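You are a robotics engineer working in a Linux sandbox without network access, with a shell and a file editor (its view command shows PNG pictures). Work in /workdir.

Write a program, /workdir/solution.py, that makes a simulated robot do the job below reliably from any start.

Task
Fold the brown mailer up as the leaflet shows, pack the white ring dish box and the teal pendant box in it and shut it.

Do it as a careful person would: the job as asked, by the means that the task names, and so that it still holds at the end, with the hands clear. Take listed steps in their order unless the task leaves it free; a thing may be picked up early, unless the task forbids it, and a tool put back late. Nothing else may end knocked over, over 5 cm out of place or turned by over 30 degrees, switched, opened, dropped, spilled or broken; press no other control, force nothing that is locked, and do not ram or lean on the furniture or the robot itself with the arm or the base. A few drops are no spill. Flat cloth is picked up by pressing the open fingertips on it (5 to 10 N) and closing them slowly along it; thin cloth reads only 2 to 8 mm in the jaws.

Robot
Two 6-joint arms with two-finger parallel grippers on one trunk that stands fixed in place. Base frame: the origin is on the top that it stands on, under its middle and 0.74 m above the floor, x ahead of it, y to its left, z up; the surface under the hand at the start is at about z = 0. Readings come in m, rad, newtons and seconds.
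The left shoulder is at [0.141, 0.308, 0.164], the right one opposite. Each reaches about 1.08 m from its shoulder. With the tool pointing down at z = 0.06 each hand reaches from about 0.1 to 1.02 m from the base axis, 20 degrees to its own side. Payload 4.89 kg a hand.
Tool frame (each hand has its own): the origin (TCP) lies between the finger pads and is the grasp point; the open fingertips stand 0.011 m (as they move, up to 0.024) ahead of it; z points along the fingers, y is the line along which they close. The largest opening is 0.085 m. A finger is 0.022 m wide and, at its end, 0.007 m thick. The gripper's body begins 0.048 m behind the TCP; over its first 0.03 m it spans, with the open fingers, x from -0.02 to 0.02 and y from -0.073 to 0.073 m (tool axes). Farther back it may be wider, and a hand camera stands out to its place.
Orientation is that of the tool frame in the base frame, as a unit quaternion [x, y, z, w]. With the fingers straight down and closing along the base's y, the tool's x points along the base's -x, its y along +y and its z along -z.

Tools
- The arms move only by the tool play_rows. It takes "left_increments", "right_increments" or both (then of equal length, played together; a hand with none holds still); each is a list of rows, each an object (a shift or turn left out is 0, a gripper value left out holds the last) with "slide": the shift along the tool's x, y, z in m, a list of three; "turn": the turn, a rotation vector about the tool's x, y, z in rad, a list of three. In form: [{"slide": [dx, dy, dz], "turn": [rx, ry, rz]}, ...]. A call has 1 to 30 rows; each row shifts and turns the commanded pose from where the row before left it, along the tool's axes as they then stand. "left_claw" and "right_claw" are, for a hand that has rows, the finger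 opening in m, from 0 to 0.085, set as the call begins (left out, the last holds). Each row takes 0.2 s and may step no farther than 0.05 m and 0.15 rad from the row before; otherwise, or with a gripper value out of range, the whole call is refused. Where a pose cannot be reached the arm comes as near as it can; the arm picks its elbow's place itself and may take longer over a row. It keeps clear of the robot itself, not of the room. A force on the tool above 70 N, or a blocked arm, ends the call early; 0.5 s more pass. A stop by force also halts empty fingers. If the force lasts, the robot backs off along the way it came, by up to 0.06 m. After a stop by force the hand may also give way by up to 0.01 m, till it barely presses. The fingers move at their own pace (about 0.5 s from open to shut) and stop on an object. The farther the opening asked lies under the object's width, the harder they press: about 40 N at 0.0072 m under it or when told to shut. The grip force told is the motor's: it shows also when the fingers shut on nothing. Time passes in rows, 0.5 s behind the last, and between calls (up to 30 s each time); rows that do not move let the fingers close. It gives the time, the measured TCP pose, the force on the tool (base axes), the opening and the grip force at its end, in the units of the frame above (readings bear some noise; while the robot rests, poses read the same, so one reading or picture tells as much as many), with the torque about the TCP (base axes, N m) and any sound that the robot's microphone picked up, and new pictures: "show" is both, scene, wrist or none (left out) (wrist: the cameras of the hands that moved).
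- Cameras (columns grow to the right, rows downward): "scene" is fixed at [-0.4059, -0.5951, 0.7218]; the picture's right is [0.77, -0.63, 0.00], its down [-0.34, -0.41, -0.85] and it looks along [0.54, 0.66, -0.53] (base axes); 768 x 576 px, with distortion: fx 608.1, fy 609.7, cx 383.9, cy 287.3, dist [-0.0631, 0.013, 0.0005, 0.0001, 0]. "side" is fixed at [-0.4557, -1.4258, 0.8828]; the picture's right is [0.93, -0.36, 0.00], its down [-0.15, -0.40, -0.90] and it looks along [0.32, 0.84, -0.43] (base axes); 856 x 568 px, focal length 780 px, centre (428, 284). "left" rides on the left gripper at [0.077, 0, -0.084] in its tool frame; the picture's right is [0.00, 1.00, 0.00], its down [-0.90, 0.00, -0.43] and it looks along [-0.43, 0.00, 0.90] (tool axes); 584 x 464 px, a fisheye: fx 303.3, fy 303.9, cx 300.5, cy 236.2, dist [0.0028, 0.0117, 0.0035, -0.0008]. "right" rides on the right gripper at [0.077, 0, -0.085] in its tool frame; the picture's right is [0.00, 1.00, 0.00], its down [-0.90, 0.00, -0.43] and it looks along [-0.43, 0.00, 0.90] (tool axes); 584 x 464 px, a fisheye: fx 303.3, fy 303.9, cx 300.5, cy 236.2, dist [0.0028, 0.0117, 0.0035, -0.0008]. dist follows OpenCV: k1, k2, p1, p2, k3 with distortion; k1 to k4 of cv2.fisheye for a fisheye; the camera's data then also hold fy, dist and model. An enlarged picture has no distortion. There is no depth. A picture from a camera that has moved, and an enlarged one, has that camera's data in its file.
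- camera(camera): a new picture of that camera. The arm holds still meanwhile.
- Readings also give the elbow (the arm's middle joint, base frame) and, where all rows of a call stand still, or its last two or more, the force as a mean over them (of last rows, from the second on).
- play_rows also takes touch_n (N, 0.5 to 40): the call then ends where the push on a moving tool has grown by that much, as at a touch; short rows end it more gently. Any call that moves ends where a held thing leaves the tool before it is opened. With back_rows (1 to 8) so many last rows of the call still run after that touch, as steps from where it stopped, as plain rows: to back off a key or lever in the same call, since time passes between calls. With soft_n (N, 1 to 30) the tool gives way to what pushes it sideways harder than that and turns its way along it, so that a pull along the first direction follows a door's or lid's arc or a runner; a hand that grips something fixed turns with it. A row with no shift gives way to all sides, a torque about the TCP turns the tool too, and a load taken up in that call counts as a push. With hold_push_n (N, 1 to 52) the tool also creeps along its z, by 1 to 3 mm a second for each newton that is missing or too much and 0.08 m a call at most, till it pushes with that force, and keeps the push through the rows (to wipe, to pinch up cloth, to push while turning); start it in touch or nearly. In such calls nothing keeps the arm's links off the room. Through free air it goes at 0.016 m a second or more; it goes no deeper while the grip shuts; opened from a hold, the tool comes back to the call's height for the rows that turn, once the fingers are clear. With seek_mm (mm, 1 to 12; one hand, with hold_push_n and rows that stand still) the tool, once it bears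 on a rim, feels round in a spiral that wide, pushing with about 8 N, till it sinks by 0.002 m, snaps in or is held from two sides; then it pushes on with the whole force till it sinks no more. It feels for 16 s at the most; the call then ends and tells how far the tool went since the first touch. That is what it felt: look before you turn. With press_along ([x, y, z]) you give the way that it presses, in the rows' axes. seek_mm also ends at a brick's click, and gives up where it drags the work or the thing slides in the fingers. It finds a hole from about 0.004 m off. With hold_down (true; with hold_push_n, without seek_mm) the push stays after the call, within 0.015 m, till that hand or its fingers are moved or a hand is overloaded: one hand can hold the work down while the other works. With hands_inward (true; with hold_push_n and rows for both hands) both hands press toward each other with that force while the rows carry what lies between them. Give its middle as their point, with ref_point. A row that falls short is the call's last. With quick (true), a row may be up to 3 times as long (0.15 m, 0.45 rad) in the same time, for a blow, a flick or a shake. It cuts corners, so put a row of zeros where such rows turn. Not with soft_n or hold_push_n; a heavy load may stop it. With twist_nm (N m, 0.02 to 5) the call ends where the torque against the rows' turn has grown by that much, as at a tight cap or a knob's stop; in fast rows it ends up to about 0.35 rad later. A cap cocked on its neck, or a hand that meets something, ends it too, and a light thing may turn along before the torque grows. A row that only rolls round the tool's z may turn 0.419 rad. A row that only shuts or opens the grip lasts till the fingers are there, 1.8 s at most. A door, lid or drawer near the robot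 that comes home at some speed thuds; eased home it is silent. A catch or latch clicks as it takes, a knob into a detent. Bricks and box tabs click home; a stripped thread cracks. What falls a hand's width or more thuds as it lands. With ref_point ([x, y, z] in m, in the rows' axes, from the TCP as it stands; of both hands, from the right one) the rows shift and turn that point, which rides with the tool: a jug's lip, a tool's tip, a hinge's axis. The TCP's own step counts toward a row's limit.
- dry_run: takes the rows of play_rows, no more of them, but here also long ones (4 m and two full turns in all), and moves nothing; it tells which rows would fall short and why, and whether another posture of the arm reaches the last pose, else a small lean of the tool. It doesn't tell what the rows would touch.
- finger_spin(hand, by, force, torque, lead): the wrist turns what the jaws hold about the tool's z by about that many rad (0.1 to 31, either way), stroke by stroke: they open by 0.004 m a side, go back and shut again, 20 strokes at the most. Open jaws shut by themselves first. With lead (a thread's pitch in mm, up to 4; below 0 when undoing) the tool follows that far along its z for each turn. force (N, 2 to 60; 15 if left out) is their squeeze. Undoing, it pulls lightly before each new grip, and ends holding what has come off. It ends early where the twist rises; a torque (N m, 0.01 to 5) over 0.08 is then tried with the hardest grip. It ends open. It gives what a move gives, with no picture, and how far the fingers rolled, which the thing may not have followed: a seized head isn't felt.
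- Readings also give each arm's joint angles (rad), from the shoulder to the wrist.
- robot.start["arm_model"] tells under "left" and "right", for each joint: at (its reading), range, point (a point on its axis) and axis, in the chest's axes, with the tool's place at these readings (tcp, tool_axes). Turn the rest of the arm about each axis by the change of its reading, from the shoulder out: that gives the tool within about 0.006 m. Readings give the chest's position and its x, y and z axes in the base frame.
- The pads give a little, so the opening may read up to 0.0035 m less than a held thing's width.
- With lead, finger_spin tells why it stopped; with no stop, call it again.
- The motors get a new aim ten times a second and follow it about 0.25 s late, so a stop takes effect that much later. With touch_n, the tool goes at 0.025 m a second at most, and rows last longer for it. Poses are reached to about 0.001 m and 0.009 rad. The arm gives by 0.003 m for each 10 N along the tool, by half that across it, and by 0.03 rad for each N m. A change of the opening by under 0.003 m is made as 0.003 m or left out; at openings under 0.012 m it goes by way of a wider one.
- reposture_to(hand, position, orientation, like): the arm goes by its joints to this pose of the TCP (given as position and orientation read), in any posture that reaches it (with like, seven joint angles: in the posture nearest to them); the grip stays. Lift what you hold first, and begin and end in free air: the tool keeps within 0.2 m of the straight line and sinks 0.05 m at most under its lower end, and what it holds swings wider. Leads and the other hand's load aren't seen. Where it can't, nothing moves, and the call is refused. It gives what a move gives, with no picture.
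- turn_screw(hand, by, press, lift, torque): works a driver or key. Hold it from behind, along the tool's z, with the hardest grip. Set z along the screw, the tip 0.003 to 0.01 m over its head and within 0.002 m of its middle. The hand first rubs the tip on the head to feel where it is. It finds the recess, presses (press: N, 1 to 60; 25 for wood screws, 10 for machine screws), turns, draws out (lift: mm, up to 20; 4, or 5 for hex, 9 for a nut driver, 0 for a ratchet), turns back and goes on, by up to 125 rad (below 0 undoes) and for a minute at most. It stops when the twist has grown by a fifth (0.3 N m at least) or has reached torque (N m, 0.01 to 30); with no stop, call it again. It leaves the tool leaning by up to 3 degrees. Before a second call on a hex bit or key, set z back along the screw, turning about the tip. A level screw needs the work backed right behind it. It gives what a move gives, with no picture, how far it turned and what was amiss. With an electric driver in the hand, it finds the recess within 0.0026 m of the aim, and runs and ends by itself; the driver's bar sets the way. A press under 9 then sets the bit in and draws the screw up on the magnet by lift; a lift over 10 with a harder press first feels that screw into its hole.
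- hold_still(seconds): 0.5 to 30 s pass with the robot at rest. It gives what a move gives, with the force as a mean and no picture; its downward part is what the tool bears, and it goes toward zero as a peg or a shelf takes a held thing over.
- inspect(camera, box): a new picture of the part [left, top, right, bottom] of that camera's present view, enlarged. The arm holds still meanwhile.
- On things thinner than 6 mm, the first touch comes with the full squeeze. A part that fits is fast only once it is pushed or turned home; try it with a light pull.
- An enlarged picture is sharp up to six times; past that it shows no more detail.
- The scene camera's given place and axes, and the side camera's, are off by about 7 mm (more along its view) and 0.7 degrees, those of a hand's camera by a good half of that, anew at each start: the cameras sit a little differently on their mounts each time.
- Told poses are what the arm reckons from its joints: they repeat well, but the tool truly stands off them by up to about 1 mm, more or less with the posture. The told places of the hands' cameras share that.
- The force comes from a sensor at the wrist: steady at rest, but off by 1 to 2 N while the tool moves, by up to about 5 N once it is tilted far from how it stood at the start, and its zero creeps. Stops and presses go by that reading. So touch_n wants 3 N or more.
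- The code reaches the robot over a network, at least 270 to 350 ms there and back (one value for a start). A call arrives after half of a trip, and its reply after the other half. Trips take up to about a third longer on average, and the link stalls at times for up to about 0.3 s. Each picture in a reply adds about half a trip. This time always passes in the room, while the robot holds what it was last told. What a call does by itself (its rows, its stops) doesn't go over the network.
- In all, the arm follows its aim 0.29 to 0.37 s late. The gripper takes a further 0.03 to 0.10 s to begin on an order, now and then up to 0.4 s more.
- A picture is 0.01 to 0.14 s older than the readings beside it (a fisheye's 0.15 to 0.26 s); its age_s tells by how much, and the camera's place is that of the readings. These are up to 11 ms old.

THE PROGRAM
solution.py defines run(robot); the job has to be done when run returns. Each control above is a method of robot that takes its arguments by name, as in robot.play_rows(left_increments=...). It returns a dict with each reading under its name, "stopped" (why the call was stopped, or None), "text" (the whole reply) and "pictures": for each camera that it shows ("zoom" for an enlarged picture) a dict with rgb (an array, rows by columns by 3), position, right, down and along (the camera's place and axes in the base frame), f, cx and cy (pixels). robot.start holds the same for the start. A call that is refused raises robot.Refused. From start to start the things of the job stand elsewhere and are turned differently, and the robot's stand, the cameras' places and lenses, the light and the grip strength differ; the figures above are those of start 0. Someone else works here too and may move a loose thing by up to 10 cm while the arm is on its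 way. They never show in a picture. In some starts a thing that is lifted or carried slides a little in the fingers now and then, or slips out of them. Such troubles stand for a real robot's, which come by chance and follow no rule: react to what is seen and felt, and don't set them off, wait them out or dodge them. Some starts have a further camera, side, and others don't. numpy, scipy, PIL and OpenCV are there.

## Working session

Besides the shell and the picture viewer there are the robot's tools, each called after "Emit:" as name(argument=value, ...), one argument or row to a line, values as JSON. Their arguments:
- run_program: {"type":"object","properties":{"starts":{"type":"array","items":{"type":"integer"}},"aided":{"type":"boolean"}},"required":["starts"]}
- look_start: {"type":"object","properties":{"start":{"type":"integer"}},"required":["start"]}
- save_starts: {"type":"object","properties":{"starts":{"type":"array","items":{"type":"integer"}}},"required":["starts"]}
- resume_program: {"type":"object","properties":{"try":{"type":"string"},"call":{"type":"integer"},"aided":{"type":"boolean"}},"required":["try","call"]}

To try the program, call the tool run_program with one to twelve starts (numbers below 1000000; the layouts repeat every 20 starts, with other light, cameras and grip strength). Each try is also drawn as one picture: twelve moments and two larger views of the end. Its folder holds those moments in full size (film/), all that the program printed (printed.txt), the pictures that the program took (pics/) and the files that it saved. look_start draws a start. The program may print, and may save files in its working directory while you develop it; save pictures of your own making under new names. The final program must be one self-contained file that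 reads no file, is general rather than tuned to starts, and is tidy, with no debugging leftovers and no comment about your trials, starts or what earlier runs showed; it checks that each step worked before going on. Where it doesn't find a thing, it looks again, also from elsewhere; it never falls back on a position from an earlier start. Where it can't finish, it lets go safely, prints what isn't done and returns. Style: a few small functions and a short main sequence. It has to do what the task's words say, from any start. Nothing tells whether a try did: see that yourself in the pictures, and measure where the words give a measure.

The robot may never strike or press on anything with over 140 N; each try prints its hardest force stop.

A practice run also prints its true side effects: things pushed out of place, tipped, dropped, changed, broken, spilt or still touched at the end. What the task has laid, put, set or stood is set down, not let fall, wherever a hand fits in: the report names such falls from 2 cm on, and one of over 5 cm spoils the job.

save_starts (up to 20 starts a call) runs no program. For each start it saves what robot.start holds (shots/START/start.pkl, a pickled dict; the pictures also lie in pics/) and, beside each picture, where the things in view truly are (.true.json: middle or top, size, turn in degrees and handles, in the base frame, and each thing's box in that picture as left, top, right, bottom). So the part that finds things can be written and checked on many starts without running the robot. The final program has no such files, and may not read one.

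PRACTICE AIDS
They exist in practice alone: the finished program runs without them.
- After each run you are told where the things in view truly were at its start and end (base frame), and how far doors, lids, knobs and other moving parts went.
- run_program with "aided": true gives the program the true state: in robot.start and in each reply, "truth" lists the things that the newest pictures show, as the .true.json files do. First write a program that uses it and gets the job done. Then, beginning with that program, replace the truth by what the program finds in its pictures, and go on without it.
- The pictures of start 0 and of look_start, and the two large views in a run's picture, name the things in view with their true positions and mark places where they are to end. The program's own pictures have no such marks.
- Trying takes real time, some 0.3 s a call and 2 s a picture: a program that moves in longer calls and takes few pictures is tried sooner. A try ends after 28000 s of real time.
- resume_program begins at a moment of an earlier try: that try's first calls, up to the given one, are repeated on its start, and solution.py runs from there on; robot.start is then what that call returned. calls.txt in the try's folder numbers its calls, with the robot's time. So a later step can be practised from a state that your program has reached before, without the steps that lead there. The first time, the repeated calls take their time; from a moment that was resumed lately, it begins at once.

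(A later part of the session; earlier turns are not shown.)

```bash
cd /workdir && cat dev/dbg.py dev/cam.py dev/mock.py dev/m1.py dev/util.py
```

```text
import pickle, time
np.set_printoptions(precision=3, suppress=True, linewidth=200)

def note(*a):
    with open("notes.txt", "a") as f:
        print(*a, file=f)

SHORT = {"front wall": "F", "back wall": "B", "lid": "L", "tuck flap": "T"}
def truth(r):
    out = {}
    for t in r.get("truth") or []:
        n = t["name"].replace("brown mailer ", "")
        if "now" in t:
            out[SHORT.get(n) or "".join(w[0] for w in n.split())] = t["now"]
        elif n == "brown mailer":
            out["M"] = (*t["centre"], t["yaw"], t.get("tilt"))
        elif n.startswith(("white", "teal")):
            out[n.split()[0]] = (*t["centre"], t["yaw"], t.get("tilt"))
    return out

class Spy:
    """Logs every call."""
    def __init__(self, robot, n0=0):
        self._r, self.start, self.Refused, self.log, self.n, self.arms = robot, robot.start, robot.Refused, {}, n0, None
        self.newest = robot.start
    def __getattr__(self, name):
        def call(**kw):
            r = getattr(self._r, name)(**kw)
            self.n += 1
            self.newest = r
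            self.log[self.n] = dict(name=name, r={k: v for k, v in r.items() if k != "pictures"}, aim=dict(self.arms.aim) if self.arms else None)
            pickle.dump(self.log, open("log.pkl", "wb"))
            if r.get("stopped"): note("  STOPPED", self.n, r["stopped"])
            return r
        return call

def say(arms, tag, fr=None, keys=None):
    L = arms.last
    r = arms.robot.newest
    s = " ".join(f"{k}={v}" for k, v in sorted(truth(r).items()) if (k in keys if keys else (k == "M" or not isinstance(v, tuple) and abs(v) > 2.5)))
    extra = [f"{k}:{str(v)[:90]}" for k, v in L.items() if not k.startswith(("left_", "right_", "chest", "left joints", "right joints", "stopped in")) and k not in ("text", "t", "truth", "pictures") and v]
    A = fr.axes if fr else np.eye(3)
    f = lambda h: np.round(arms.force(h) @ A).astype(int)
    e = lambda h: round(1000 * float(np.linalg.norm(arms.pose(h)[0] - arms.aim[h][0])), 1)
    note(f"#{arms.robot.n} {tag} t={L['t']} L{f('left')}e{e('left')} R{f('right')}e{e('right')}", s, *extra)

def begin(robot):
    spy = Spy(robot, RESUME["n"] if RESUME else 0)
    arms = spy.arms = Arms(spy)
    if RESUME:
        arms.aim = {h: (np.array(p), np.array(R)) for h, (p, R) in RESUME["aim"].items()}
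    return arms

def snap(arms, p, r=0.15, cam="side"):
    pic = dict(CAMS[cam]) if RESUME else arms.robot.start["pictures"][cam]
    if RESUME: pic["rgb"] = np.zeros(pic["shape"])
    return zoom_at(arms.robot, pic, cam, p, r)

def project(pic, pts):
    """Pixels of base-frame points, and whether they lie in front of the camera."""
    d = np.asarray(pts, float) - np.asarray(pic["position"])
    x, y, z = d @ np.asarray(pic["right"]), d @ np.asarray(pic["down"]), d @ np.asarray(pic["along"])
    k = pic.get("dist")
    if pic.get("model") == "fisheye":
        r = np.hypot(x, y) + 1e-12
        t = np.arctan2(r, z)
        s = t * (1 + k[0] * t**2 + k[1] * t**4 + k[2] * t**6 + k[3] * t**8) / r
        a, b, ok = x * s, y * s, t < 1.02
    else:
        ok = z > 0.01
        z = np.where(ok, z, 1.0)
        a, b = x / z, y / z
        r2 = a * a + b * b
        ok = ok & (r2 < 2.0)
        if k is not None:
            s = 1 + k[0] * r2 + k[1] * r2**2 + k[4] * r2**3
            a, b = (a * s + 2 * k[2] * a * b + k[3] * (r2 + 2 * a * a), b * s + k[2] * (r2 + 2 * b * b) + 2 * k[3] * a * b)
    uv = np.stack([pic["f"] * a + pic["cx"], pic.get("fy", pic["f"]) * b + pic["cy"]], -1)
    h, w = pic["rgb"].shape[:2]
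    return uv, ok & (uv[..., 0] > 1) & (uv[..., 0] < w - 2) & (uv[..., 1] > 1) & (uv[..., 1] < h - 2)

def zoom_at(robot, pic, cam, p, r):
    uv, _ = project(pic, np.array([p]))
    u, v = uv[0]
    s = pic["f"] * r / np.linalg.norm(np.asarray(p) - pic["position"])
    h, w = pic["rgb"].shape[:2]
    box = [max(0, u - s * w / h), max(0, v - s), min(w, u + s * w / h), min(h, v + s)]
    return robot.inspect(camera=cam, box=[int(x) for x in box])
"""Offline clearance model."""
import numpy as np, cv2, pickle
from scipy.spatial import cKDTree
from scipy.spatial.distance import cdist
from PIL import Image
exec(open('/workdir/dev/motion.py').read())
exec(open('/workdir/dev/card.py').read())
exec(open('/workdir/dev/room.py').read())
np.set_printoptions(precision=3, suppress=True, linewidth=200)
Z=np.array([0,0,1.])
def arm_points(hand,p,R):
    s=1 if hand=='right' else -1
    b=np.r_[ARM_BASE[hand],0.164]
    W=p-0.242*R[:,2]; d=(W-b)[:2]; r=np.hypot(*d)
    az=bearing(d)-s*np.degrees(np.arcsin(min(1,0.134/r)))
    f=np.array([cos(az),sin(az),0]); n=s*np.array([-sin(az),cos(az),0])
    a=-s*np.cross(n,R[:,2]); a/=np.linalg.norm(a)
    V=W-0.1*a; U=V-0.127*n
    x,z=(U-b)@f,(U-b)[2]; D=np.hypot(x,z)
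    e=np.arctan2(z,x)+np.arccos(np.clip((0.425**2+D*D-0.392**2)/(2*0.425*D),-1,1))
    E=b+0.425*(np.cos(e)*f+np.sin(e)*Z)
    q4=np.pi-np.arccos(np.clip((0.425**2+0.392**2-D*D)/(2*.425*.392),-1,1))
    q7=np.degrees(np.arctan2(R[:,1]@a,-R[:,0]@a))
    return dict(b=b,f=f,n=n,a=a,W=W,V=V,U=U,E=E,r=r,q7=q7,q4=q4,az=az,z=R[:,2])
def caps(hand,p,R):
    k=arm_points(hand,p,R); b,n,E,U,V,W,z,a=[k[x] for x in 'b n E U V W z a'.split()]
    return k,[('base',b-0.1*Z,b+0.02*Z,0.062),('shoulder',b+0.04*n,b+0.158*n,0.06),('upper',b+0.138*n,E+0.138*n,0.05),('elbow',E+0.027*n,E+0.147*n,0.058),
      ('fore',E+0.007*n,U,0.04),('w1',U-0.02*n,U+0.12*n,0.04),('w2',V-0.02*a,W,0.04),('w3',W-0.02*z,W+0.1*z,0.04)]
def spheres(cs):
    P=[];r=[];nm=[]
    for name,a,b,rad in cs:
        n=max(2,int(np.linalg.norm(np.array(a)-b)/0.015)); P.append(np.linspace(a,b,n)); r+=[rad]*n; nm+=[name]*n
    return np.vstack(P),np.array(r),nm
def hull_pts(a,b,step=0.004):
    """lofted box between two rectangles (x0,x1,y0,y1,z)"""
    a,b=np.array(a,float)/1000,np.array(b,float)/1000; out=[]
    n=max(2,int(np.abs(a-b).max()/step)+1)
    for i,t in enumerate(np.linspace(0,1,n)):
        x0,x1,y0,y1,z=a+(b-a)*t
        xs=np.linspace(x0,x1,max(2,int(abs(x1-x0)/step)+1)); ys=np.linspace(y0,y1,max(2,int(abs(y1-y0)/step)+1))
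        X,Y=np.meshgrid(xs,ys); m=np.ones(X.shape,bool)
        if 0<i<n-1: m[1:-1,1:-1]=False
        out.append(np.c_[X[m],Y[m],np.full(m.sum(),z)])
    return np.vstack(out)
_g={}
def gripper(w):
    w=round(w,3)
    if w in _g: return _g[w]
    t=tip_ahead(w)*1000; h=w*500
    th=np.arcsin(0.037/0.0575)-np.arcsin((w/2-0.0057)/0.0575)
    dy=30.6+31.5*np.cos(th)+3.75*np.sin(th); dz=54.9+31.5*np.sin(th)-3.75*np.cos(th)-138.6
    parts=[]
    for s in (1,-1):
        parts+=[('pad',hull_pts((-11,11,s*h,s*(h+7.5),t),(-11,11,s*h,s*(h+7.5),t-37.5),0.003)),
          ('follower',hull_pts((-7.5,7.5,s*(h+6),s*(h+12.5),t-6),(-13.5,13.5,s*(h+3),s*(h+31),t-50),0.003)),
          ('coupler',hull_pts((-13.5,13.5,s*(h+20),s*(h+31),t-50),(-13.5,13.5,s*(dy-6),s*(dy+6.5),dz))),
          ('link',hull_pts((-19.5,19.5,s*(h+2),s*(h+13),t-55),(-19.5,19.5,s*7,s*19,-78))),
          ('driver',hull_pts((-13,13,s*(dy-6),s*(dy+6),dz),(-13,13,s*25,s*37,-90)))]
    parts+=[('body',hull_pts((-30,30,-37,37,-65),(-37.5,37.5,-37.5,37.5,-101),0.006)),
       ('cyl',np.array([[0.04*cos(a),0.04*sin(a),z] for a in range(0,360,10) for z in np.arange(-0.1,-0.3,-0.007)])),
       ('camera',hull_pts((65,98,-14,14,-84),(65,98,-14,14,-118),0.005)),('strut',hull_pts((70,80,-5,5,-105),(30,40,-5,5,-130),0.005)),
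       ('back',hull_pts((-55,-30,-20,20,-84),(-55,-30,-20,20,-124),0.005))]
    _g[w]=np.vstack([p for _,p in parts]),np.array(sum([[n]*len(p) for n,p in parts],[]))
    return _g[w]
MPOLE=spheres([('pole',(0,0,0.1),(-0.17,0,0.9),0.02),('foot',(0,0,0.0),(0,0,0.05),0.05),('plate',(-0.1,0.02,0.09),(0.062,0.022,0.09),0.012),('plate',(-0.1,-0.02,0.09),(0.062,-0.022,0.09),0.012)])
def clear(poses,widths,leaf=None):
    out={};S={};G={}
    for h,(p,R) in poses.items():
        k,cs=caps(h,p,R); S[h]=spheres(cs); g,nm=gripper(widths[h]); G[h]=(p+g@R.T,np.zeros(len(g)),nm)
        out[h[0]+' reach']=(k['r']-0.19,''); out[h[0]+' q7']=((175-abs(k['q7']))/1000,''); out[h[0]+' elbow']=((2.785-k['q4'])*0.4,'')
        d=dist(cat(G[h],spheres(cs[6:])),spheres(cs[:3])); out[h[0]+' self']=(d[0]-0.02,d[1])
        d=dist(cat(G[h],S[h]),MPOLE); out[h[0]+' pole']=(d[0]+0.005,d[1])
        if leaf is not None:
            P,r,nm=cat(G[h],S[h]); d=leaf.query(P,distance_upper_bound=0.1)[0]-r; i=d.argmin(); out[h[0]+' leaf']=(d[i],nm[i])
    if len(poses)==2:
        d,i=cKDTree(G['left'][0]).query(G['right'][0][::2],distance_upper_bound=0.04); j=d.argmin()
        out['arms']=min(dist(cat(G['left'],S['left']),S['right']),dist(S['left'],G['right']),(d[j],G['left'][2][min(i[j],len(G['left'][2])-1)]+'/'+G['right'][2][2*j]))
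    return out
def cat(a,b): return np.vstack([a[0],b[0]]),np.r_[a[1],b[1]],list(a[2])+list(b[2])
def dist(a,b):
    D=cdist(a[0],b[0])-a[1][:,None]-b[1]; i,j=np.unravel_index(D.argmin(),D.shape); return D[i,j],a[2][i]+'/'+b[2][j]
def leaflet(cx,cy,yaw):
    a,t=np.meshgrid(np.linspace(-.21,.21,60),np.linspace(0,1,50))
    P=np.c_[a.ravel(),-0.0965+0.185*t.ravel(),0.265*t.ravel()]
    return cKDTree(P@rot(z=yaw).T+[cx,cy,0])
def show(c,lim=0.04): return "  ".join(f"{k} {v[0]*1000:.0f} {v[1]}" for k,v in sorted(c.items(),key=lambda kv:kv[1][0]) if v[0]<lim)

class Mock:
    """Plays rows without physics and prints the tightest clearances of each call."""
    class Refused(Exception): pass
    def __init__(self,poses,leaf=None,lim=0.02,verbose=True):
        self.P=dict(poses); self.w={h:OPEN for h in HANDS}; self.leaf=leaf; self.t=0; self.n=0; self.lim=lim; self.verbose=verbose; self.worst={}
        self.start=self.newest=self.read()
    def read(self):
        r=dict(stopped=None,t=round(self.t,1),text='',pictures={})
        for h,(p,R) in self.P.items():
            r.update({h+'_position':p,h+'_orientation':Rot.from_matrix(R).as_quat(),h+'_contact_force':[0,0,0],h+'_grip_width':self.w[h]})
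        return r
    def hold_still(self,seconds): self.t+=seconds+.4; return self.read()
    def camera(self,camera): return self.read()
    def play_rows(self,**k):
        import traceback
        rows={h:k[h+'_increments'] for h in HANDS if h+'_increments' in k}; worst={}
        for h in rows: self.w[h]=k.get(h+'_claw',self.w[h])
        n=len(next(iter(rows.values()))); self.t+=0.2*n+0.95; self.n+=1
        for i in range(n):
            for h in rows:
                p,R=self.P[h]; r=rows[h][i]; self.P[h]=(p+R@r['slide'],R@Rot.from_rotvec(r['turn']).as_matrix())
            for key,v in clear(self.P,self.w,self.leaf).items():
                if key not in worst or v[0]<worst[key][0]: worst[key]=(v[0],f"{v[1]}@{i+1}/{n}")
        where=[f"{f.name}:{f.lineno}" for f in traceback.extract_stack() if f.name not in('<module>','go','move','play_rows')]
        for key,v in worst.items():
            if key not in self.worst or v[0]<self.worst[key][0]: self.worst[key]=(v[0],v[1]+' '+where[-1])
        if self.verbose and show(worst,self.lim): print(f"  t={self.t:.0f}",'>'.join(where[-2:]),'|',show(worst,self.lim))
        return self.read()

_pp={}
for n,(par,out,cr,ol) in PANELS.items():
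    ol=np.array(ol,'f'); g=np.array([(u,v) for u in np.arange(ol[:,0].min(),ol[:,0].max(),3.) for v in np.arange(ol[:,1].min(),ol[:,1].max(),3.) if cv2.pointPolygonTest(ol,(float(u),float(v)),False)>0])
    e=np.vstack([np.linspace(a,b,max(2,int(np.linalg.norm(a-b)/2))) for a,b in zip(ol,np.roll(ol,1,0))])
    g=np.vstack([g,e]); _pp[n]=np.c_[g,np.full(len(g),1.5)]
def card_pts(fr,ang):
    return {n:fr.point(_pp[n]@R.T+t) for n,(R,t) in fold(ang).items()}
def card_clear(fr,ang,hand,pose,w,lim=8,skip=()):
    g,nm=gripper(w); P=pose[0]+g@pose[1].T; T=cKDTree(P); S=spheres(caps(hand,*pose)[1]); out={}
    for n,Q in card_pts(fr,ang).items():
        if n in skip: continue
        d,i=T.query(Q,distance_upper_bound=0.04); j=d.argmin(); best=(d[j]*1000-1.5,nm[min(i[j],len(nm)-1)],Q[j])
        D=cdist(Q[::7],S[0])-S[1]; a,b=np.unravel_index(D.argmin(),D.shape)
        if D[a,b]*1000-1.5<best[0] and Q[7*a][2]>0.004: best=(D[a,b]*1000-1.5,S[2][b],Q[7*a])
        if best[0]<lim: out[n]=(round(best[0],1),str(best[1]),np.round((best[2]-fr.origin)@fr.axes*1000).astype(int).tolist())
    return out
def draw(fr,ang,hands,f='/workdir/tmp/a.png',views=((0,0),(90,0),(0,90),(35,30)),sc=1.1,size=(620,520),ret=False):
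    ims=[]
    P=[];C=[]
    for k,(n,Q) in enumerate(card_pts(fr,ang).items()): P.append(Q); C.append(np.tile([170+40*(k%3),130+25*(k%4),70+30*(k%2)],(len(Q),1)))
    for h,(pose,w) in hands.items():
        g=pose[0]+gripper(w)[0]@pose[1].T; P.append(g); C.append(np.tile([90,160,255] if h=='left' else [90,255,120],(len(g),1)))
    P=(np.vstack(P)-fr.origin)@fr.axes*1000; C=np.vstack(C)
    for az,el in views:
        r=np.array([cos(az),sin(az),0]); fw=np.array([-sin(az)*cos(el),cos(az)*cos(el),-sin(el)]); up=np.cross(r,fw)
        d=P@fw; o=np.argsort(-d); im=np.zeros((size[1],size[0],3),'uint8')
        x=(size[0]/2+sc*P@r).astype(int); y=(size[1]*(0.92-0.42*sin(el))-sc*P@up).astype(int); sh=np.clip(0.8-d/500,0.35,1.1)
        for i in o: cv2.circle(im,(int(x[i]),int(y[i])),2,np.clip(C[i]*sh[i],0,255).tolist(),-1)
        ims.append(im)
    if ret: return ims
    Image.fromarray(np.vstack([np.hstack(ims[i:i+2]) for i in range(0,len(ims),2)])).save(f)
import sys,time; sys.path.insert(0,'/workdir/dev')
from mock import *
exec(open('/workdir/dev/steps.py').read())
exec(open('/workdir/dev/lay.py').read())
say=note=snap=lambda *a,**k:None
def setup(s,**k):
    L=LAYS[s]; foot=foot_of(L)
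    arms=Arms(Mock({h:ready(h) for h in HANDS},leaflet(*L['leaf']) if foot else None,**k)); arms.fixed=fixed_of(foot)
    return arms,Frame(*L['M'],1 if L['M'][1]>0 else -1),foot
if __name__=='__main__':
    for s in map(int,sys.argv[1:]):
      try:
        t0=time.time()
        arms,fr,foot=setup(s,lim=0.011); th=arms.fixed
        it=iter([fr]+[moved(fr,first_place(fr,foot))]*3); locate=lambda *a:next(it); note=lambda *a:print('  ',*a) if len(a)>3 else 0
        print(s); fr=to_station(arms,fr.side,foot); overfold_walls(arms,moved(fr,fr.place-[0.013,0,0]))
        print('   t',round(arms.robot.t),round(time.time()-t0))
      except Failed as e: print('   FAILED',e)
import numpy as np, cv2, json, pickle, glob
from PIL import Image
exec(open('/workdir/dev/cam.py').read())
np.set_printoptions(precision=4, suppress=True, linewidth=200)
def load(f):
    f=f.replace('.png','')
    p=json.load(open(f+'.json')); p={k:(np.array(v) if isinstance(v,list) else v) for k,v in p.items()}
    p['rgb']=np.array(Image.open(f+'.png').convert('RGB')); return p
def rect(pic,o,ex,ey,xr,yr,res,grid=0.01,gain=1.3):
    xs=np.arange(xr[0],xr[1],res);ys=np.arange(yr[1],yr[0],-res)
    X,Y=np.meshgrid(xs,ys)
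    P=np.asarray(o)+X[...,None]*np.asarray(ex)+Y[...,None]*np.asarray(ey)
    uv,ok=project(pic,P)
    im=cv2.remap(pic['rgb'],uv[...,0].astype('f'),uv[...,1].astype('f'),cv2.INTER_CUBIC)
    im=np.clip(im*gain,0,255).astype('uint8');im[~ok]=0
    if grid:
        ov=im.copy()
        for i in range(int(np.ceil(xr[0]/grid)),int(xr[1]/grid)+1):
            u=int(round((i*grid-xr[0])/res)); cv2.line(ov,(u,0),(u,len(ys)),(0,255,0) if i%5==0 else (0,160,255),1)
            if i%5==0: cv2.putText(im,str(round(i*grid*1000)),(u+2,12),0,0.45,(255,255,0),1); cv2.putText(ov,str(round(i*grid*1000)),(u+2,12),0,0.45,(255,255,0),1)
        for i in range(int(np.ceil(yr[0]/grid)),int(yr[1]/grid)+1):
            v=int(round((yr[1]-i*grid)/res)); cv2.line(ov,(0,v),(len(xs),v),(0,255,0) if i%5==0 else (0,160,255),1)
            if i%5==0: cv2.putText(im,str(round(i*grid*1000)),(2,v-2),0,0.45,(255,255,0),1); cv2.putText(ov,str(round(i*grid*1000)),(2,v-2),0,0.45,(255,255,0),1)
        im=cv2.addWeighted(im,0.72,ov,0.28,0)
    return im
def save(im,f='/workdir/tmp/a.png'): Image.fromarray(im).save(f)
def lastrun(k=-1): return sorted(glob.glob('/workdir/runs/*'))[k]
```

```bash
cd /workdir && ./mk motion card room cam dbg steps lay e9 && ls runs | tail -5
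```

```text
023_start19
023_start8
024_start0
024_start19
024_start8
```

View /workdir/start0/pics/000_scene.png

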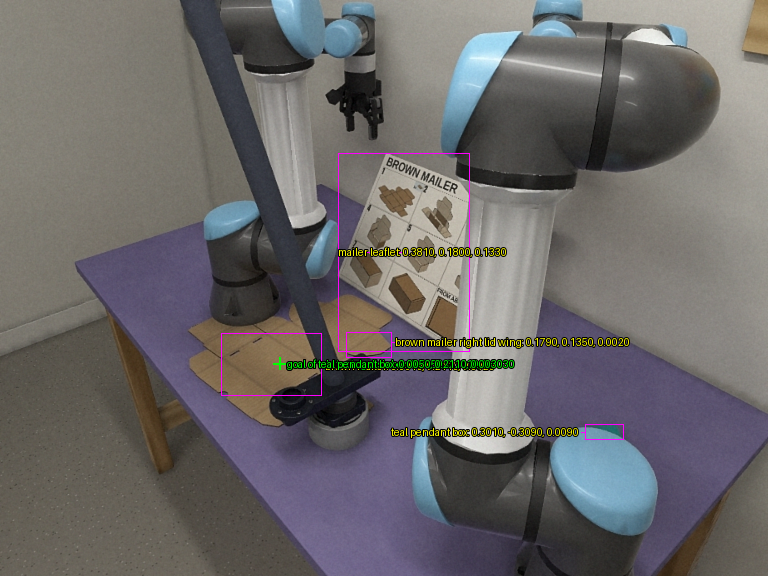

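Emit:
run_program(
  starts=[19,0,8],
  aided=true,
)

```text
start 19: the program ran to its end; ended at 32 s after 12 calls; force stops 0; side effects: none; picture: runs/025_start19/film.png
truly, at the start (base frame, m): brown mailer middle [0.109, 0.189, 0.002], turned -107.0 degrees; white ring dish box middle [0.34, -0.127, 0.01], turned -95.0 degrees; brown mailer inside top [0.113, 0.188, 0.003], turned -107.0 degrees; teal pendant box middle [0.284, -0.259, 0.009], turned 1.0 degrees; mailer leaflet middle [0.52, 0.223, 0.133], turned -77.0 degrees; brown mailer tuck flap middle [0.342, 0.118, 0.002], turned to -0.0 degrees (shut 90.0, open 0.0); brown mailer left lid wing middle [0.296, 0.236, 0.002], turned to 0.0 degrees (shut 90.0, open 0.0); brown mailer right lid wing middle [0.239, 0.046, 0.002], turned to 0.0 degrees (shut 90.0, open 0.0)
truly, at the end (base frame, m): brown mailer middle [0.109, 0.189, 0.002], turned -107.0 degrees; white ring dish box middle [0.47, -0.29, 0.01], turned -90.0 degrees; brown mailer inside top [0.113, 0.188, 0.003], turned -107.0 degrees; teal pendant box middle [0.354, -0.259, 0.009], turned 17.0 degrees; brown mailer right lid wing middle [0.239, 0.046, 0.002], turned to 0.0 degrees (shut 90.0, open 0.0); brown mailer right back ear middle [0.156, 0.062, 0.002], turned to 0.0 degrees (shut 90.0, open 0.0); brown mailer tuck flap middle [0.342, 0.118, 0.002], turned to -0.0 degrees (shut 90.0, open 0.0); brown mailer right inner wall middle [0.055, 0.01, 0.002], turned to 0.0 degrees (shut 90.0, open 0.0); brown mailer lid middle [0.267, 0.141, 0.002], turned to -0.0 degrees (shut 90.0, open 0.0); brown mailer right wall top middle [0.064, 0.042, 0.002], turned to 0.0 degrees (shut 90.0, open 0.0); brown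 mailer right outer wall middle [0.074, 0.075, 0.002], turned to -0.0 degrees (shut 90.0, open 0.0)
truly, parts that move: brown mailer tuck flap turns from 90 (shut) to 0 (open) degrees: -0 at the start, -0 to -0 on the way, -0 at the end; brown mailer left lid wing turns from 90 (shut) to 0 (open) degrees: 0 at the start, 0 to 0 on the way, 0 at the end; brown mailer right lid wing turns from 90 (shut) to 0 (open) degrees: 0 at the start, 0 to 0 on the way, 0 at the end; brown mailer right back ear turns from 90 (shut) to 0 (open) degrees: 0 at the start, 0 to 0 on the way, 0 at the end; brown mailer lid turns from 90 (shut) to 0 (open) degrees: -0 at the start, -0 to -0 on the way, -0 at the end; brown mailer right inner wall turns from 90 (shut) to 0 (open) degrees: 0 at the start, 0 to 0 on the way, 0 at the end; brown mailer right wall top turns from 90 (shut) to 0 (open) degrees: 0 at the start, 0 to 0 on the way, 0 at the end; brown mailer back wall turns from 90 (shut) to 0 (open) degrees: -0 at the start, -0 to -0 on the way, -0 at the end
FAILED stopped in row 3 (right hand): the held thing left the tool; the commanded pose is now the measured one

start 0: the program ran to its end; ended at 175 s after 55 calls; force stops 1, the hardest at 78 N; side effects: parcel lid is still touched; parcel left roll is still touched; picture: runs/025_start0/film.png
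truly, at the start (base frame, m): brown mailer middle [0.001, 0.211, 0.002], turned -82.0 degrees; white ring dish box middle [0.228, -0.122, 0.01], turned 6.0 degrees; brown mailer inside top [0.005, 0.211, 0.003], turned -82.0 degrees; teal pendant box middle [0.301, -0.309, 0.009], turned -127.0 degrees; mailer leaflet middle [0.381, 0.18, 0.133], turned -90.0 degrees; brown mailer right lid wing middle [0.179, 0.135, 0.002], turned to 0.0 degrees (shut 90.0, open 0.0)
truly, at the end (base frame, m): brown mailer middle [0.203, -0.118, 0.002], turned -90.0 degrees; white ring dish box middle [0.47, -0.29, 0.01], turned 90.0 degrees; brown mailer inside top [0.207, -0.118, 0.003], turned -90.0 degrees; teal pendant box middle [0.381, -0.39, 0.009], turned -90.0 degrees; brown mailer left wall top middle [0.203, 0.036, 0.002], turned to 0.6 degrees (shut 90.0, open 0.0); brown mailer left outer wall middle [0.203, 0.002, 0.002], turned to -0.0 degrees (shut 90.0, open 0.0); brown mailer left inner wall middle [0.202, 0.07, 0.003], turned to 1.4 degrees (shut 90.0, open 0.0); brown mailer left back ear middle [0.235, -0.011, 0.024], turned to -17.6 degrees (shut 90.0, open 0.0); brown mailer lid middle [0.155, -0.118, 0.045], turned to 26.7 degrees (shut 90.0, open 0.0); brown mailer back wall middle [0.23, -0.118, 0.02], turned to 144.6 degrees (shut 90.0, open 0.0); brown mailer left lid wing middle [0.155, -0.019, 0.047], turned to -5.2 degrees (shut 90.0, open 0.0); brown mailer front wall middle [0.127, -0.118, 0.021], turned to 40.4 degrees (shut 90.0, open 0.0); brown mailer left front ear middle [0.128, -0.01, 0.021], turned to -0.0 degrees (shut 90.0, open 0.0); brown mailer right lid wing middle [0.155, -0.218, 0.045], turned to 0.7 degrees (shut 90.0, open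 0.0); brown mailer right back ear middle [0.236, -0.225, 0.024], turned to -17.3 degrees (shut 90.0, open 0.0); brown mailer tuck flap middle [0.077, -0.118, 0.05], turned to 15.0 degrees (shut 90.0, open 0.0)
truly, parts that move: brown mailer right lid wing turns from 90 (shut) to 0 (open) degrees: 0 at the start, 0 to 0.7 on the way, 0.7 at the end; brown mailer right inner wall turns from 90 (shut) to 0 (open) degrees: 0 at the start, 0 to 0 on the way, -0 at the end; brown mailer right back ear turns from 90 (shut) to 0 (open) degrees: 0 at the start, -17.3 to 0.4 on the way, -17.3 at the end; brown mailer right wall top turns from 90 (shut) to 0 (open) degrees: 0 at the start, 0 to 0 on the way, -0 at the end; brown mailer right outer wall turns from 90 (shut) to 0 (open) degrees: -0 at the start, -0 to 0.7 on the way, 0.7 at the end; brown mailer lid turns from 90 (shut) to 0 (open) degrees: -0 at the start, -0.1 to 27.2 on the way, 26.7 at the end; brown mailer right front ear turns from 90 (shut) to 0 (open) degrees: -0 at the start, -2.2 to -0 on the way, -1.4 at the end; brown mailer tuck flap turns from 90 (shut) to 0 (open) degrees: -0 at the start, -11 to 83.3 on the way, 15 at the end
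FAILED stopped in row 21 (right hand): the force on the tool passed its limit at 78 N (the readings are from after the stop); the commanded pose is now the measured one

start 8: the program ran to its end; ended at 168 s after 53 calls; force stops 1, the hardest at 71 N; side effects: parcel lid is still touched; parcel right side is still touched; parcel right roll is still touched; picture: runs/025_start8/film.png
truly, at the start (base frame, m): brown mailer middle [0.242, -0.167, 0.002], turned 91.0 degrees; white ring dish box middle [0.1, 0.116, 0.01], turned 164.0 degrees; brown mailer inside top [0.238, -0.167, 0.003], turned 91.0 degrees; teal pendant box middle [0.237, 0.143, 0.009], turned -63.0 degrees; brown mailer left front ear middle [0.325, -0.274, 0.002], turned to -0.0 degrees (shut 90.0, open 0.0); brown mailer left inner wall middle [0.244, -0.354, 0.002], turned to 0.0 degrees (shut 90.0, open 0.0)
truly, at the end (base frame, m): brown mailer middle [0.2, 0.117, 0.002], turned -88.0 degrees; white ring dish box middle [-0.151, 0.218, 0.01], turned -90.0 degrees; brown mailer inside top [0.204, 0.118, 0.003], turned -88.0 degrees; teal pendant box middle [-0.04, 0.148, 0.009], turned 0.0 degrees; brown mailer right wall top middle [0.205, -0.036, 0.002], turned to 0.6 degrees (shut 90.0, open 0.0); brown mailer right outer wall middle [0.204, -0.002, 0.002], turned to -0.0 degrees (shut 90.0, open 0.0); brown mailer right inner wall middle [0.205, -0.07, 0.003], turned to 1.2 degrees (shut 90.0, open 0.0); brown mailer right back ear middle [0.236, 0.012, 0.024], turned to -18.2 degrees (shut 90.0, open 0.0); brown mailer back wall middle [0.227, 0.118, 0.019], turned to 145.0 degrees (shut 90.0, open 0.0); brown mailer lid middle [0.152, 0.116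, 0.045], turned to 25.9 degrees (shut 90.0, open 0.0); brown mailer right lid wing middle [0.154, 0.016, 0.045], turned to 0.9 degrees (shut 90.0, open 0.0); brown mailer front wall middle [0.125, 0.115, 0.022], turned to 41.4 degrees (shut 90.0, open 0.0); brown mailer right front ear middle [0.129, 0.007, 0.021], turned to -0.0 degrees (shut 90.0, open 0.0); brown mailer left lid wing middle [0.149, 0.216, 0.045], turned to 0.3 degrees (shut 90.0, open 0.0); brown mailer left back ear middle [0.23, 0.225, 0.024], turned to -17.9 degrees (shut 90.0, open 0.0); brown mailer tuck flap middle [0.074, 0.114, 0.051], turned to 13.6 degrees (shut 90.0, open 0.0)
truly, parts that move: brown mailer left front ear turns from 90 (shut) to 0 (open) degrees: -0 at the start, -0 to -0 on the way, -0 at the end; brown mailer left inner wall turns from 90 (shut) to 0 (open) degrees: 0 at the start, 0 to 0 on the way, -0 at the end; brown mailer right inner wall turns from 90 (shut) to 0 (open) degrees: 0 at the start, 0 to 2 on the way, 1.2 at the end; brown mailer right back ear turns from 90 (shut) to 0 (open) degrees: 0 at the start, -18.2 to 0.8 on the way, -18.2 at the end; brown mailer right lid wing turns from 90 (shut) to 0 (open) degrees: 0 at the start, 0 to 0.9 on the way, 0.9 at the end; brown mailer right wall top turns from 90 (shut) to 0 (open) degrees: 0 at the start, 0 to 7.4 on the way, 0.6 at the end; brown mailer right outer wall turns from 90 (shut) to 0 (open) degrees: -0 at the start, -9 to 0.9 on the way, -0 at the end; brown mailer right front ear turns from 90 (shut) to 0 (open) degrees: -0 at the start, -0 to -0 on the way, -0 at the end
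FAILED stopped in row 21 (left hand): the force on the tool passed its limit at 71 N (the readings are from after the stop); the commanded pose is now the measured one
```

```bash
cd /workdir && for s in 19 0 8; do echo == $s; cat runs/025_start$s/notes.txt | cut -c1-200; done; ls runs/025_start0/pics | tail
```

```text
== 19
(0.34, -0.127, -95.0) (0.34, -0.127, 0.01, -95.0, 0)
#4 gripped t=12.4 L[0 0 0]e0.5 R[ 1 -1  4]e0.5 M=(0.109, 0.189, 0.002, -107.0, 0)
0.054 21.4
(0.284, -0.259, 1.0) (0.346, -0.254, 0.009, 17.0, 0)
#11 gripped t=30.4 L[0 0 0]e0.5 R[ 4  1 17]e5.5 M=(0.109, 0.189, 0.002, -107.0, 0)
0.0496 9.0
  STOPPED 12 stopped in row 3 (right hand): the held thing left the tool; the commanded pose is now the measured one
#12 failed t=31.8 L[0 0 0]e0.0 R[0 0 0]e0.0 M=(0.109, 0.189, 0.002, -107.0, 0) stopped:stopped in row 3 (right hand): the held thing left the tool; the commanded pose is now the
== 0
(0.228, -0.122, 6.0) (0.228, -0.122, 0.01, 6.0, 0)
#4 gripped t=13.6 L[0 0 0]e0.4 R[-1  0  3]e0.6 M=(0.001, 0.211, 0.002, -82.0, 0)
0.0539 38.8
(0.301, -0.309, -127.0) (0.301, -0.309, 0.009, -127.0, 0)
#11 gripped t=27.9 L[0 0 0]e0.4 R[0 1 1]e0.7 M=(0.001, 0.211, 0.002, -82.0, 0)
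0.0521 39.4
front left (-25, 39.6, 90, (0, 32)) (0, array([ 0, -6])) 43
#20 pressed t=58.1 L[1 0 0]e0.3 R[10 -6 41]e14.0 M=(0.001, 0.211, 0.002, -82.0, 0)
#21 edge t=61.0 L[ -1 -13   6]e3.9 R[ 9 -4 40]e13.9 M=(0.002, 0.211, 0.002, -82.0, 0)
#22 edge t=62.2 L[  0 -16   2]e4.9 R[ 7  0 38]e14.1 M=(0.004, 0.212, 0.002, -82.0, 0)
#23 arc t=65.9 L[ -1 -10   6]e3.3 R[ 5  3 37]e14.5 F=49.2 M=(0.005, 0.213, 0.002, -82.0, 0)
   felt -0.005816386105145635
#25 astride t=70.8 L[ 0 -4  2]e1.0 R[ 5  3 37]e14.5 F=61.3 M=(0.005, 0.213, 0.002, -82.0, 0)
#26 pinched t=72.5 L[ 2 -5  0]e1.2 R[ 5  3 36]e14.6 F=83.5 M=(0.005, 0.213, 0.002, -82.0, 1)
0.0028
#30 dragged t=86.1 L[0 0 0]e1.4 R[-1  0  0]e0.1 F=46.5 M=(-0.024, 0.146, 0.002, -89.0, 0)
  want [ -0.042   0.145 -90.   ]
tuck right (0, 124.19999999999999, -90, (0, -22)) (0, array([0, 6])) 12
#34 pressed t=107.1 L[-10   0  47]e13.5 R[-1  0  0]e0.3 F=46.5 M=(-0.024, 0.146, 0.002, -89.0, 0)
#35 edge t=109.9 L[-9  0 47]e13.5 R[-2 11  2]e5.5 F=46.5 M=(-0.024, 0.146, 0.002, -89.0, 0)
#36 edge t=111.2 L[-8 -2 47]e13.5 R[ 0 20  0]e8.1 F=46.5 M=(-0.025, 0.145, 0.002, -89.0, 0)
#37 arc t=114.8 L[-8 -3 47]e13.4 R[ 2 12  8]e6.7 F=46.5 M=(-0.025, 0.145, 0.002, -89.0, 0) T=49.9
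   felt -0.0035011703102311325
#39 astride t=119.8 L[-7 -3 47]e13.4 R[-1  4  2]e2.2 F=46.5 M=(-0.025, 0.145, 0.002, -89.0, 0) T=58.6
#40 pinched t=121.4 L[-8 -4 47]e13.4 R[1 4 0]e2.2 F=46.5 M=(-0.025, 0.145, 0.002, -89.0, 0) T=83.3
0.0031
#44 on base t=130.0 L[-5  0 19]e5.6 R[-1  0  1]e1.0 F=43.2 M=(0.033, 0.146, 0.002, -89.0, 0) T=82.9
#45 half t=133.3 L[-4  1 18]e5.6 R[ 1 -3 -4]e0.6 B=45.9 F=42.9 L=7.2 M=(0.033, 0.145, 0.002, -90.0, 0) T=36.8
#48 station t=148.4 L[0 0 0]e0.1 R[-1  0 -1]e1.4 B=22.8 F=40.4 M=(0.2, -0.117, 0.014, -90.0, 13) T=51.3 llw=-5.3
#50 on flap t=157.7 L[ 1 -9 36]e9.5 R[-3 -3 -4]e2.5 B=35.0 F=40.4 L=3.5 M=(0.202, -0.117, 0.016, -90.0, 3) T=47.9 llw=-5.3 low=-12.1 lwt=9.7
#51 raised t=160.8 L[ 2 -7 35]e9.3 R[ 0  2 -1]e1.8 B=101.2 F=40.4 L=6.4 M=(0.201, -0.118, 0.006, -90.0, 2) T=-11.0 llw=-5.3 low=-3.0
#53 released t=164.9 L[ 2 -6 34]e8.9 R[ 0 -1  0]e1.3 B=47.2 F=40.4 M=(0.203, -0.118, 0.004, -90.0, 2) T=15.7 llw=-5.3 low=-6.5 lwt=5.2
#54 behind lid t=169.2 L[ 2 -6 33]e8.9 R[0 0 0]e0.0 B=46.7 F=40.4 M=(0.203, -0.118, 0.004, -90.0, 2) T=15.7 llw=-5.3 low=-6.4 lwt=5.1
  STOPPED 55 stopped in row 21 (right hand): the force on the tool passed its limit at 78 N (the readings are from after the stop); the commanded pose is now the measured one
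#55 failed t=174.7 L[0 0 5]e0.0 R[ 0 -3 10]e0.0 B=144.4 F=40.4 L=27.2 M=(0.203, -0.118, 0.002, -90.0, 0) T=15.0 lbe=-16.7 llw=-5.2 rbe=-16.1 stopped:stopped in row 21 (right hand): the force on the to
== 8
(0.1, 0.116, 164.0) (0.1, 0.116, 0.01, 164.0, 0)
#4 gripped t=13.9 L[1 0 1]e0.9 R[0 1 0]e1.1 M=(0.242, -0.167, 0.002, 91.0, 0)
0.0541 43.0
(0.237, 0.143, -63.0) (0.237, 0.143, 0.009, -63.0, 0)
#11 gripped t=30.1 L[0 1 4]e1.2 R[0 1 1]e1.1 M=(0.242, -0.167, 0.002, 91.0, 0)
0.0518 43.0
front right (50, 39.6, 90, (20, 18)) (180, array([-14,  -6])) 35
#19 pressed t=58.3 L[-8  3 30]e11.6 R[1 0 1]e0.1 M=(0.242, -0.167, 0.002, 91.0, 0)
#20 edge t=61.1 L[-7  3 30]e11.6 R[  1 -11   1]e4.8 M=(0.242, -0.167, 0.002, 91.0, 0)
#21 edge t=62.2 L[-6  8 30]e11.9 R[  2 -15   0]e6.0 M=(0.24, -0.167, 0.002, 91.0, 0)
#22 arc t=65.8 L[-5  9 30]e11.9 R[ 1 -9  5]e4.1 F=48.9 M=(0.239, -0.168, 0.002, 91.0, 0)
   felt -0.005567472115398341
#24 astride t=70.6 L[-5  9 31]e11.9 R[ 0 -4  2]e1.4 F=62.1 M=(0.239, -0.168, 0.002, 90.0, 0)
#25 pinched t=72.2 L[-4  9 30]e11.9 R[-3 -4  0]e2.1 F=83.4 M=(0.239, -0.168, 0.002, 90.0, 1)
0.0032
#28 dragged t=86.2 L[-1  0  0]e0.4 R[0 1 0]e1.0 F=46.7 M=(0.237, -0.089, 0.002, 2.0, 0)
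  want [ 0.24  -0.106  0.   ]
tuck left (-34, 124.19999999999999, -90, (0, -32)) (0, array([0, 6])) 44
#32 pressed t=103.2 L[0 0 1]e1.3 R[ 5 -4 36]e12.7 F=46.6 M=(0.237, -0.089, 0.002, 2.0, 0)
#33 edge t=106.0 L[ 0 16  5]e5.1 R[ 5 -4 36]e12.6 F=46.6 M=(0.237, -0.089, 0.002, 2.0, 0)
#34 edge t=107.2 L[ 1 20  3]e6.3 R[ 4 -5 36]e12.6 F=46.6 M=(0.237, -0.09, 0.002, 2.0, 0)
#35 arc t=110.8 L[ 3 13 10]e4.4 R[ 3 -8 37]e12.6 F=46.6 M=(0.238, -0.09, 0.002, 3.0, 0) T=50.0
   felt -0.002886464910528928
#37 astride t=115.5 L[1 5 2]e2.4 R[ 3 -7 36]e12.6 F=46.6 M=(0.238, -0.09, 0.002, 3.0, 0) T=58.9
#38 pinched t=117.1 L[1 3 1]e2.2 R[ 3 -7 37]e12.6 F=46.6 M=(0.238, -0.09, 0.002, 3.0, 0) T=82.2
0.0029
#42 on base t=125.9 L[0 1 2]e1.1 R[ 3 -3 18]e5.5 F=45.9 M=(0.234, -0.032, 0.002, 2.0, 0) T=81.8
#43 half t=129.1 L[ 1 -2 -3]e0.7 R[ 2  1 17]e5.9 B=46.2 F=45.9 L=7.2 M=(0.235, -0.03, 0.002, 2.0, 0) T=36.3
#46 station t=142.8 L[0 0 0]e1.1 R[1 0 0]e0.3 B=23.5 F=41.4 M=(0.202, 0.116, 0.015, -90.0, 14) T=50.4
#48 on flap t=151.3 L[-1 -2 -3]e1.0 R[-1 -4 35]e10.0 B=31.7 F=41.4 L=2.9 M=(0.203, 0.116, 0.016, -90.0, 7) T=48.1 row=-8.2 rwt=5.7
#49 raised t=154.2 L[0 1 3]e2.3 R[-1 -2 33]e9.8 B=96.9 F=41.4 L=7.7 M=(0.203, 0.117, 0.007, -89.0, 6) T=-12.1
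#51 released t=158.2 L[0 0 0]e1.7 R[-2 -2 33]e9.5 B=42.9 F=41.4 M=(0.204, 0.117, 0.006, -90.0, 4) T=14.2 row=-2.8
#52 behind lid t=162.4 L[0 0 0]e0.0 R[-2 -2 32]e9.4 B=42.9 F=41.4 M=(0.203, 0.117, 0.006, -90.0, 4) T=14.2
  STOPPED 53 stopped in row 21 (left hand): the force on the tool passed its limit at 71 N (the readings are from after the stop); the commanded pose is now the measured one
#53 failed t=167.9 L[4 1 8]e0.0 R[ 0 -1  4]e0.0 B=144.7 F=41.4 L=26.3 M=(0.2, 0.117, 0.002, -88.0, 0) T=13.6 lbe=-16.5 rbe=-17.1 stopped:stopped in row 21 (left hand): the force on the tool passed its
067_right.json
067_right.png
070_left.json
070_left.png
073_right.json
073_right.png
075_right.json
075_right.png
076_right.json
076_right.png
```

View /workdir/runs/025_start0/film.png

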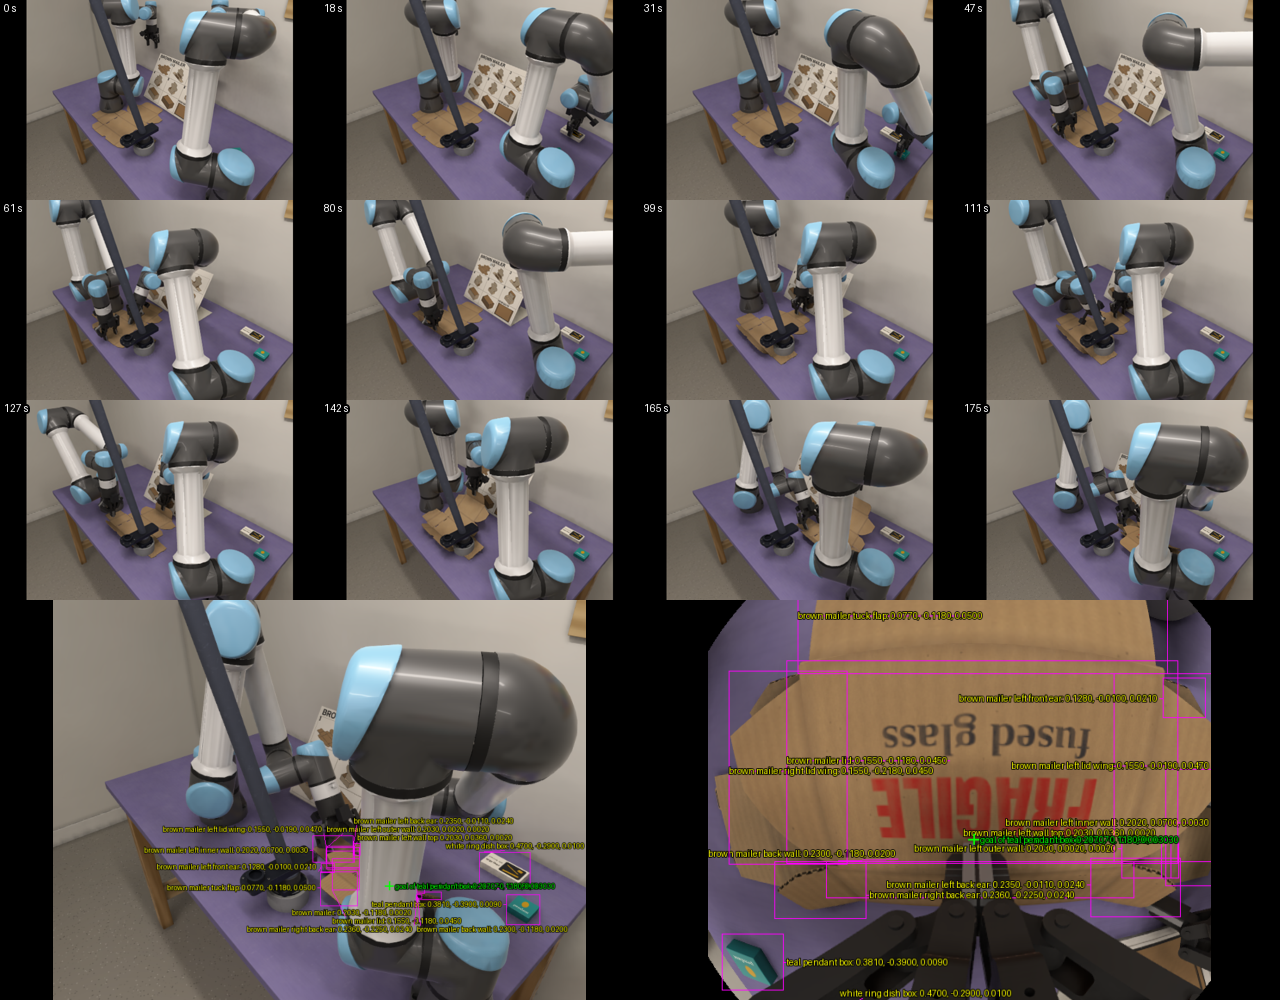

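```bash
cd /workdir && grep -l -E "=1[4-7][0-9]\." runs/*/notes.txt; grep -h -E "[FB]=1[3-7][0-9]\." runs/0[01]*/notes.txt | cut -c1-220 | head -30; cat dev/lg.py; ls dev
```

```text
runs/023_start19/notes.txt
runs/023_start8/notes.txt
runs/024_start19/notes.txt
runs/024_start8/notes.txt
runs/025_start0/notes.txt
runs/025_start8/notes.txt
import sys; sys.path.insert(0,'/workdir/dev')
from mock import *
L=pickle.load(open(f'/workdir/runs/{sys.argv[1]}/log.pkl','rb')); h=sys.argv[2]
for n in map(int,sys.argv[3:]):
  r=L[n]['r']; p,R=L[n]['aim'][h]; print(n,((np.array(r[h+'_position'])-p)*1000).round(1),Rot.from_matrix(Rot.from_quat(r[h+'_orientation']).as_matrix()@R.T).as_rotvec(degrees=True).round(1),r[h+'_contact_force'],r[h+'_moment'],r[h+'_grip_width'],r[h+'_gripper_force'])
base.py
cam.py
card.py
cl.py
dbg.py
e1.py
e10.py
e2.py
e3.py
e4.py
e5.py
e6.py
e7.py
e8.py
e9.py
kin.py
lay.py
layouts.pkl
lg.py
m1.py
m2.py
m3.py
m4.py
mock.py
motion.py
room.py
steps.py
util.py
```

```bash
cd /workdir && for d in runs/00[2-9]* runs/01[0-3]*; do echo $d $(ls $d | tr '\n' ' '); done; grep -rl -E "16[0-9]\.[0-9]" runs/0[01]*/*.txt
```

```text
runs/002_start16 calls.txt film film.png pics printed.txt solution.py
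runs/003_start19 calls.txt film film.png log.pkl pics printed.txt solution.py
runs/004_start19 calls.txt film film.png log.pkl pics printed.txt solution.py
runs/005_start19 calls.txt film film.png log.pkl notes.txt pics printed.txt solution.py
runs/006_start19 calls.txt film film.png log.pkl notes.txt pics printed.txt solution.py
runs/007_start19 calls.txt film film.png log.pkl notes.txt pics printed.txt solution.py
runs/008_start19 calls.txt film film.png log.pkl notes.txt pics printed.txt solution.py
runs/009_start19 calls.txt film film.png log.pkl notes.txt pics printed.txt solution.py
runs/010_start19 calls.txt film film.png log.pkl notes.txt printed.txt solution.py
runs/011_start0 calls.txt film film.png log.pkl notes.txt pics printed.txt solution.py
runs/011_start12 calls.txt film film.png log.pkl notes.txt pics printed.txt solution.py
runs/011_start13 calls.txt film film.png log.pkl notes.txt pics printed.txt solution.py
runs/012_start0 calls.txt film film.png log.pkl notes.txt pics printed.txt solution.py
runs/012_start13 calls.txt film film.png log.pkl notes.txt pics printed.txt solution.py
runs/012_start3 calls.txt film film.png log.pkl notes.txt pics printed.txt solution.py
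runs/013_start9 calls.txt film film.png log.pkl notes.txt pics printed.txt solution.py
runs/009_start19/notes.txt
runs/010_start19/notes.txt
```

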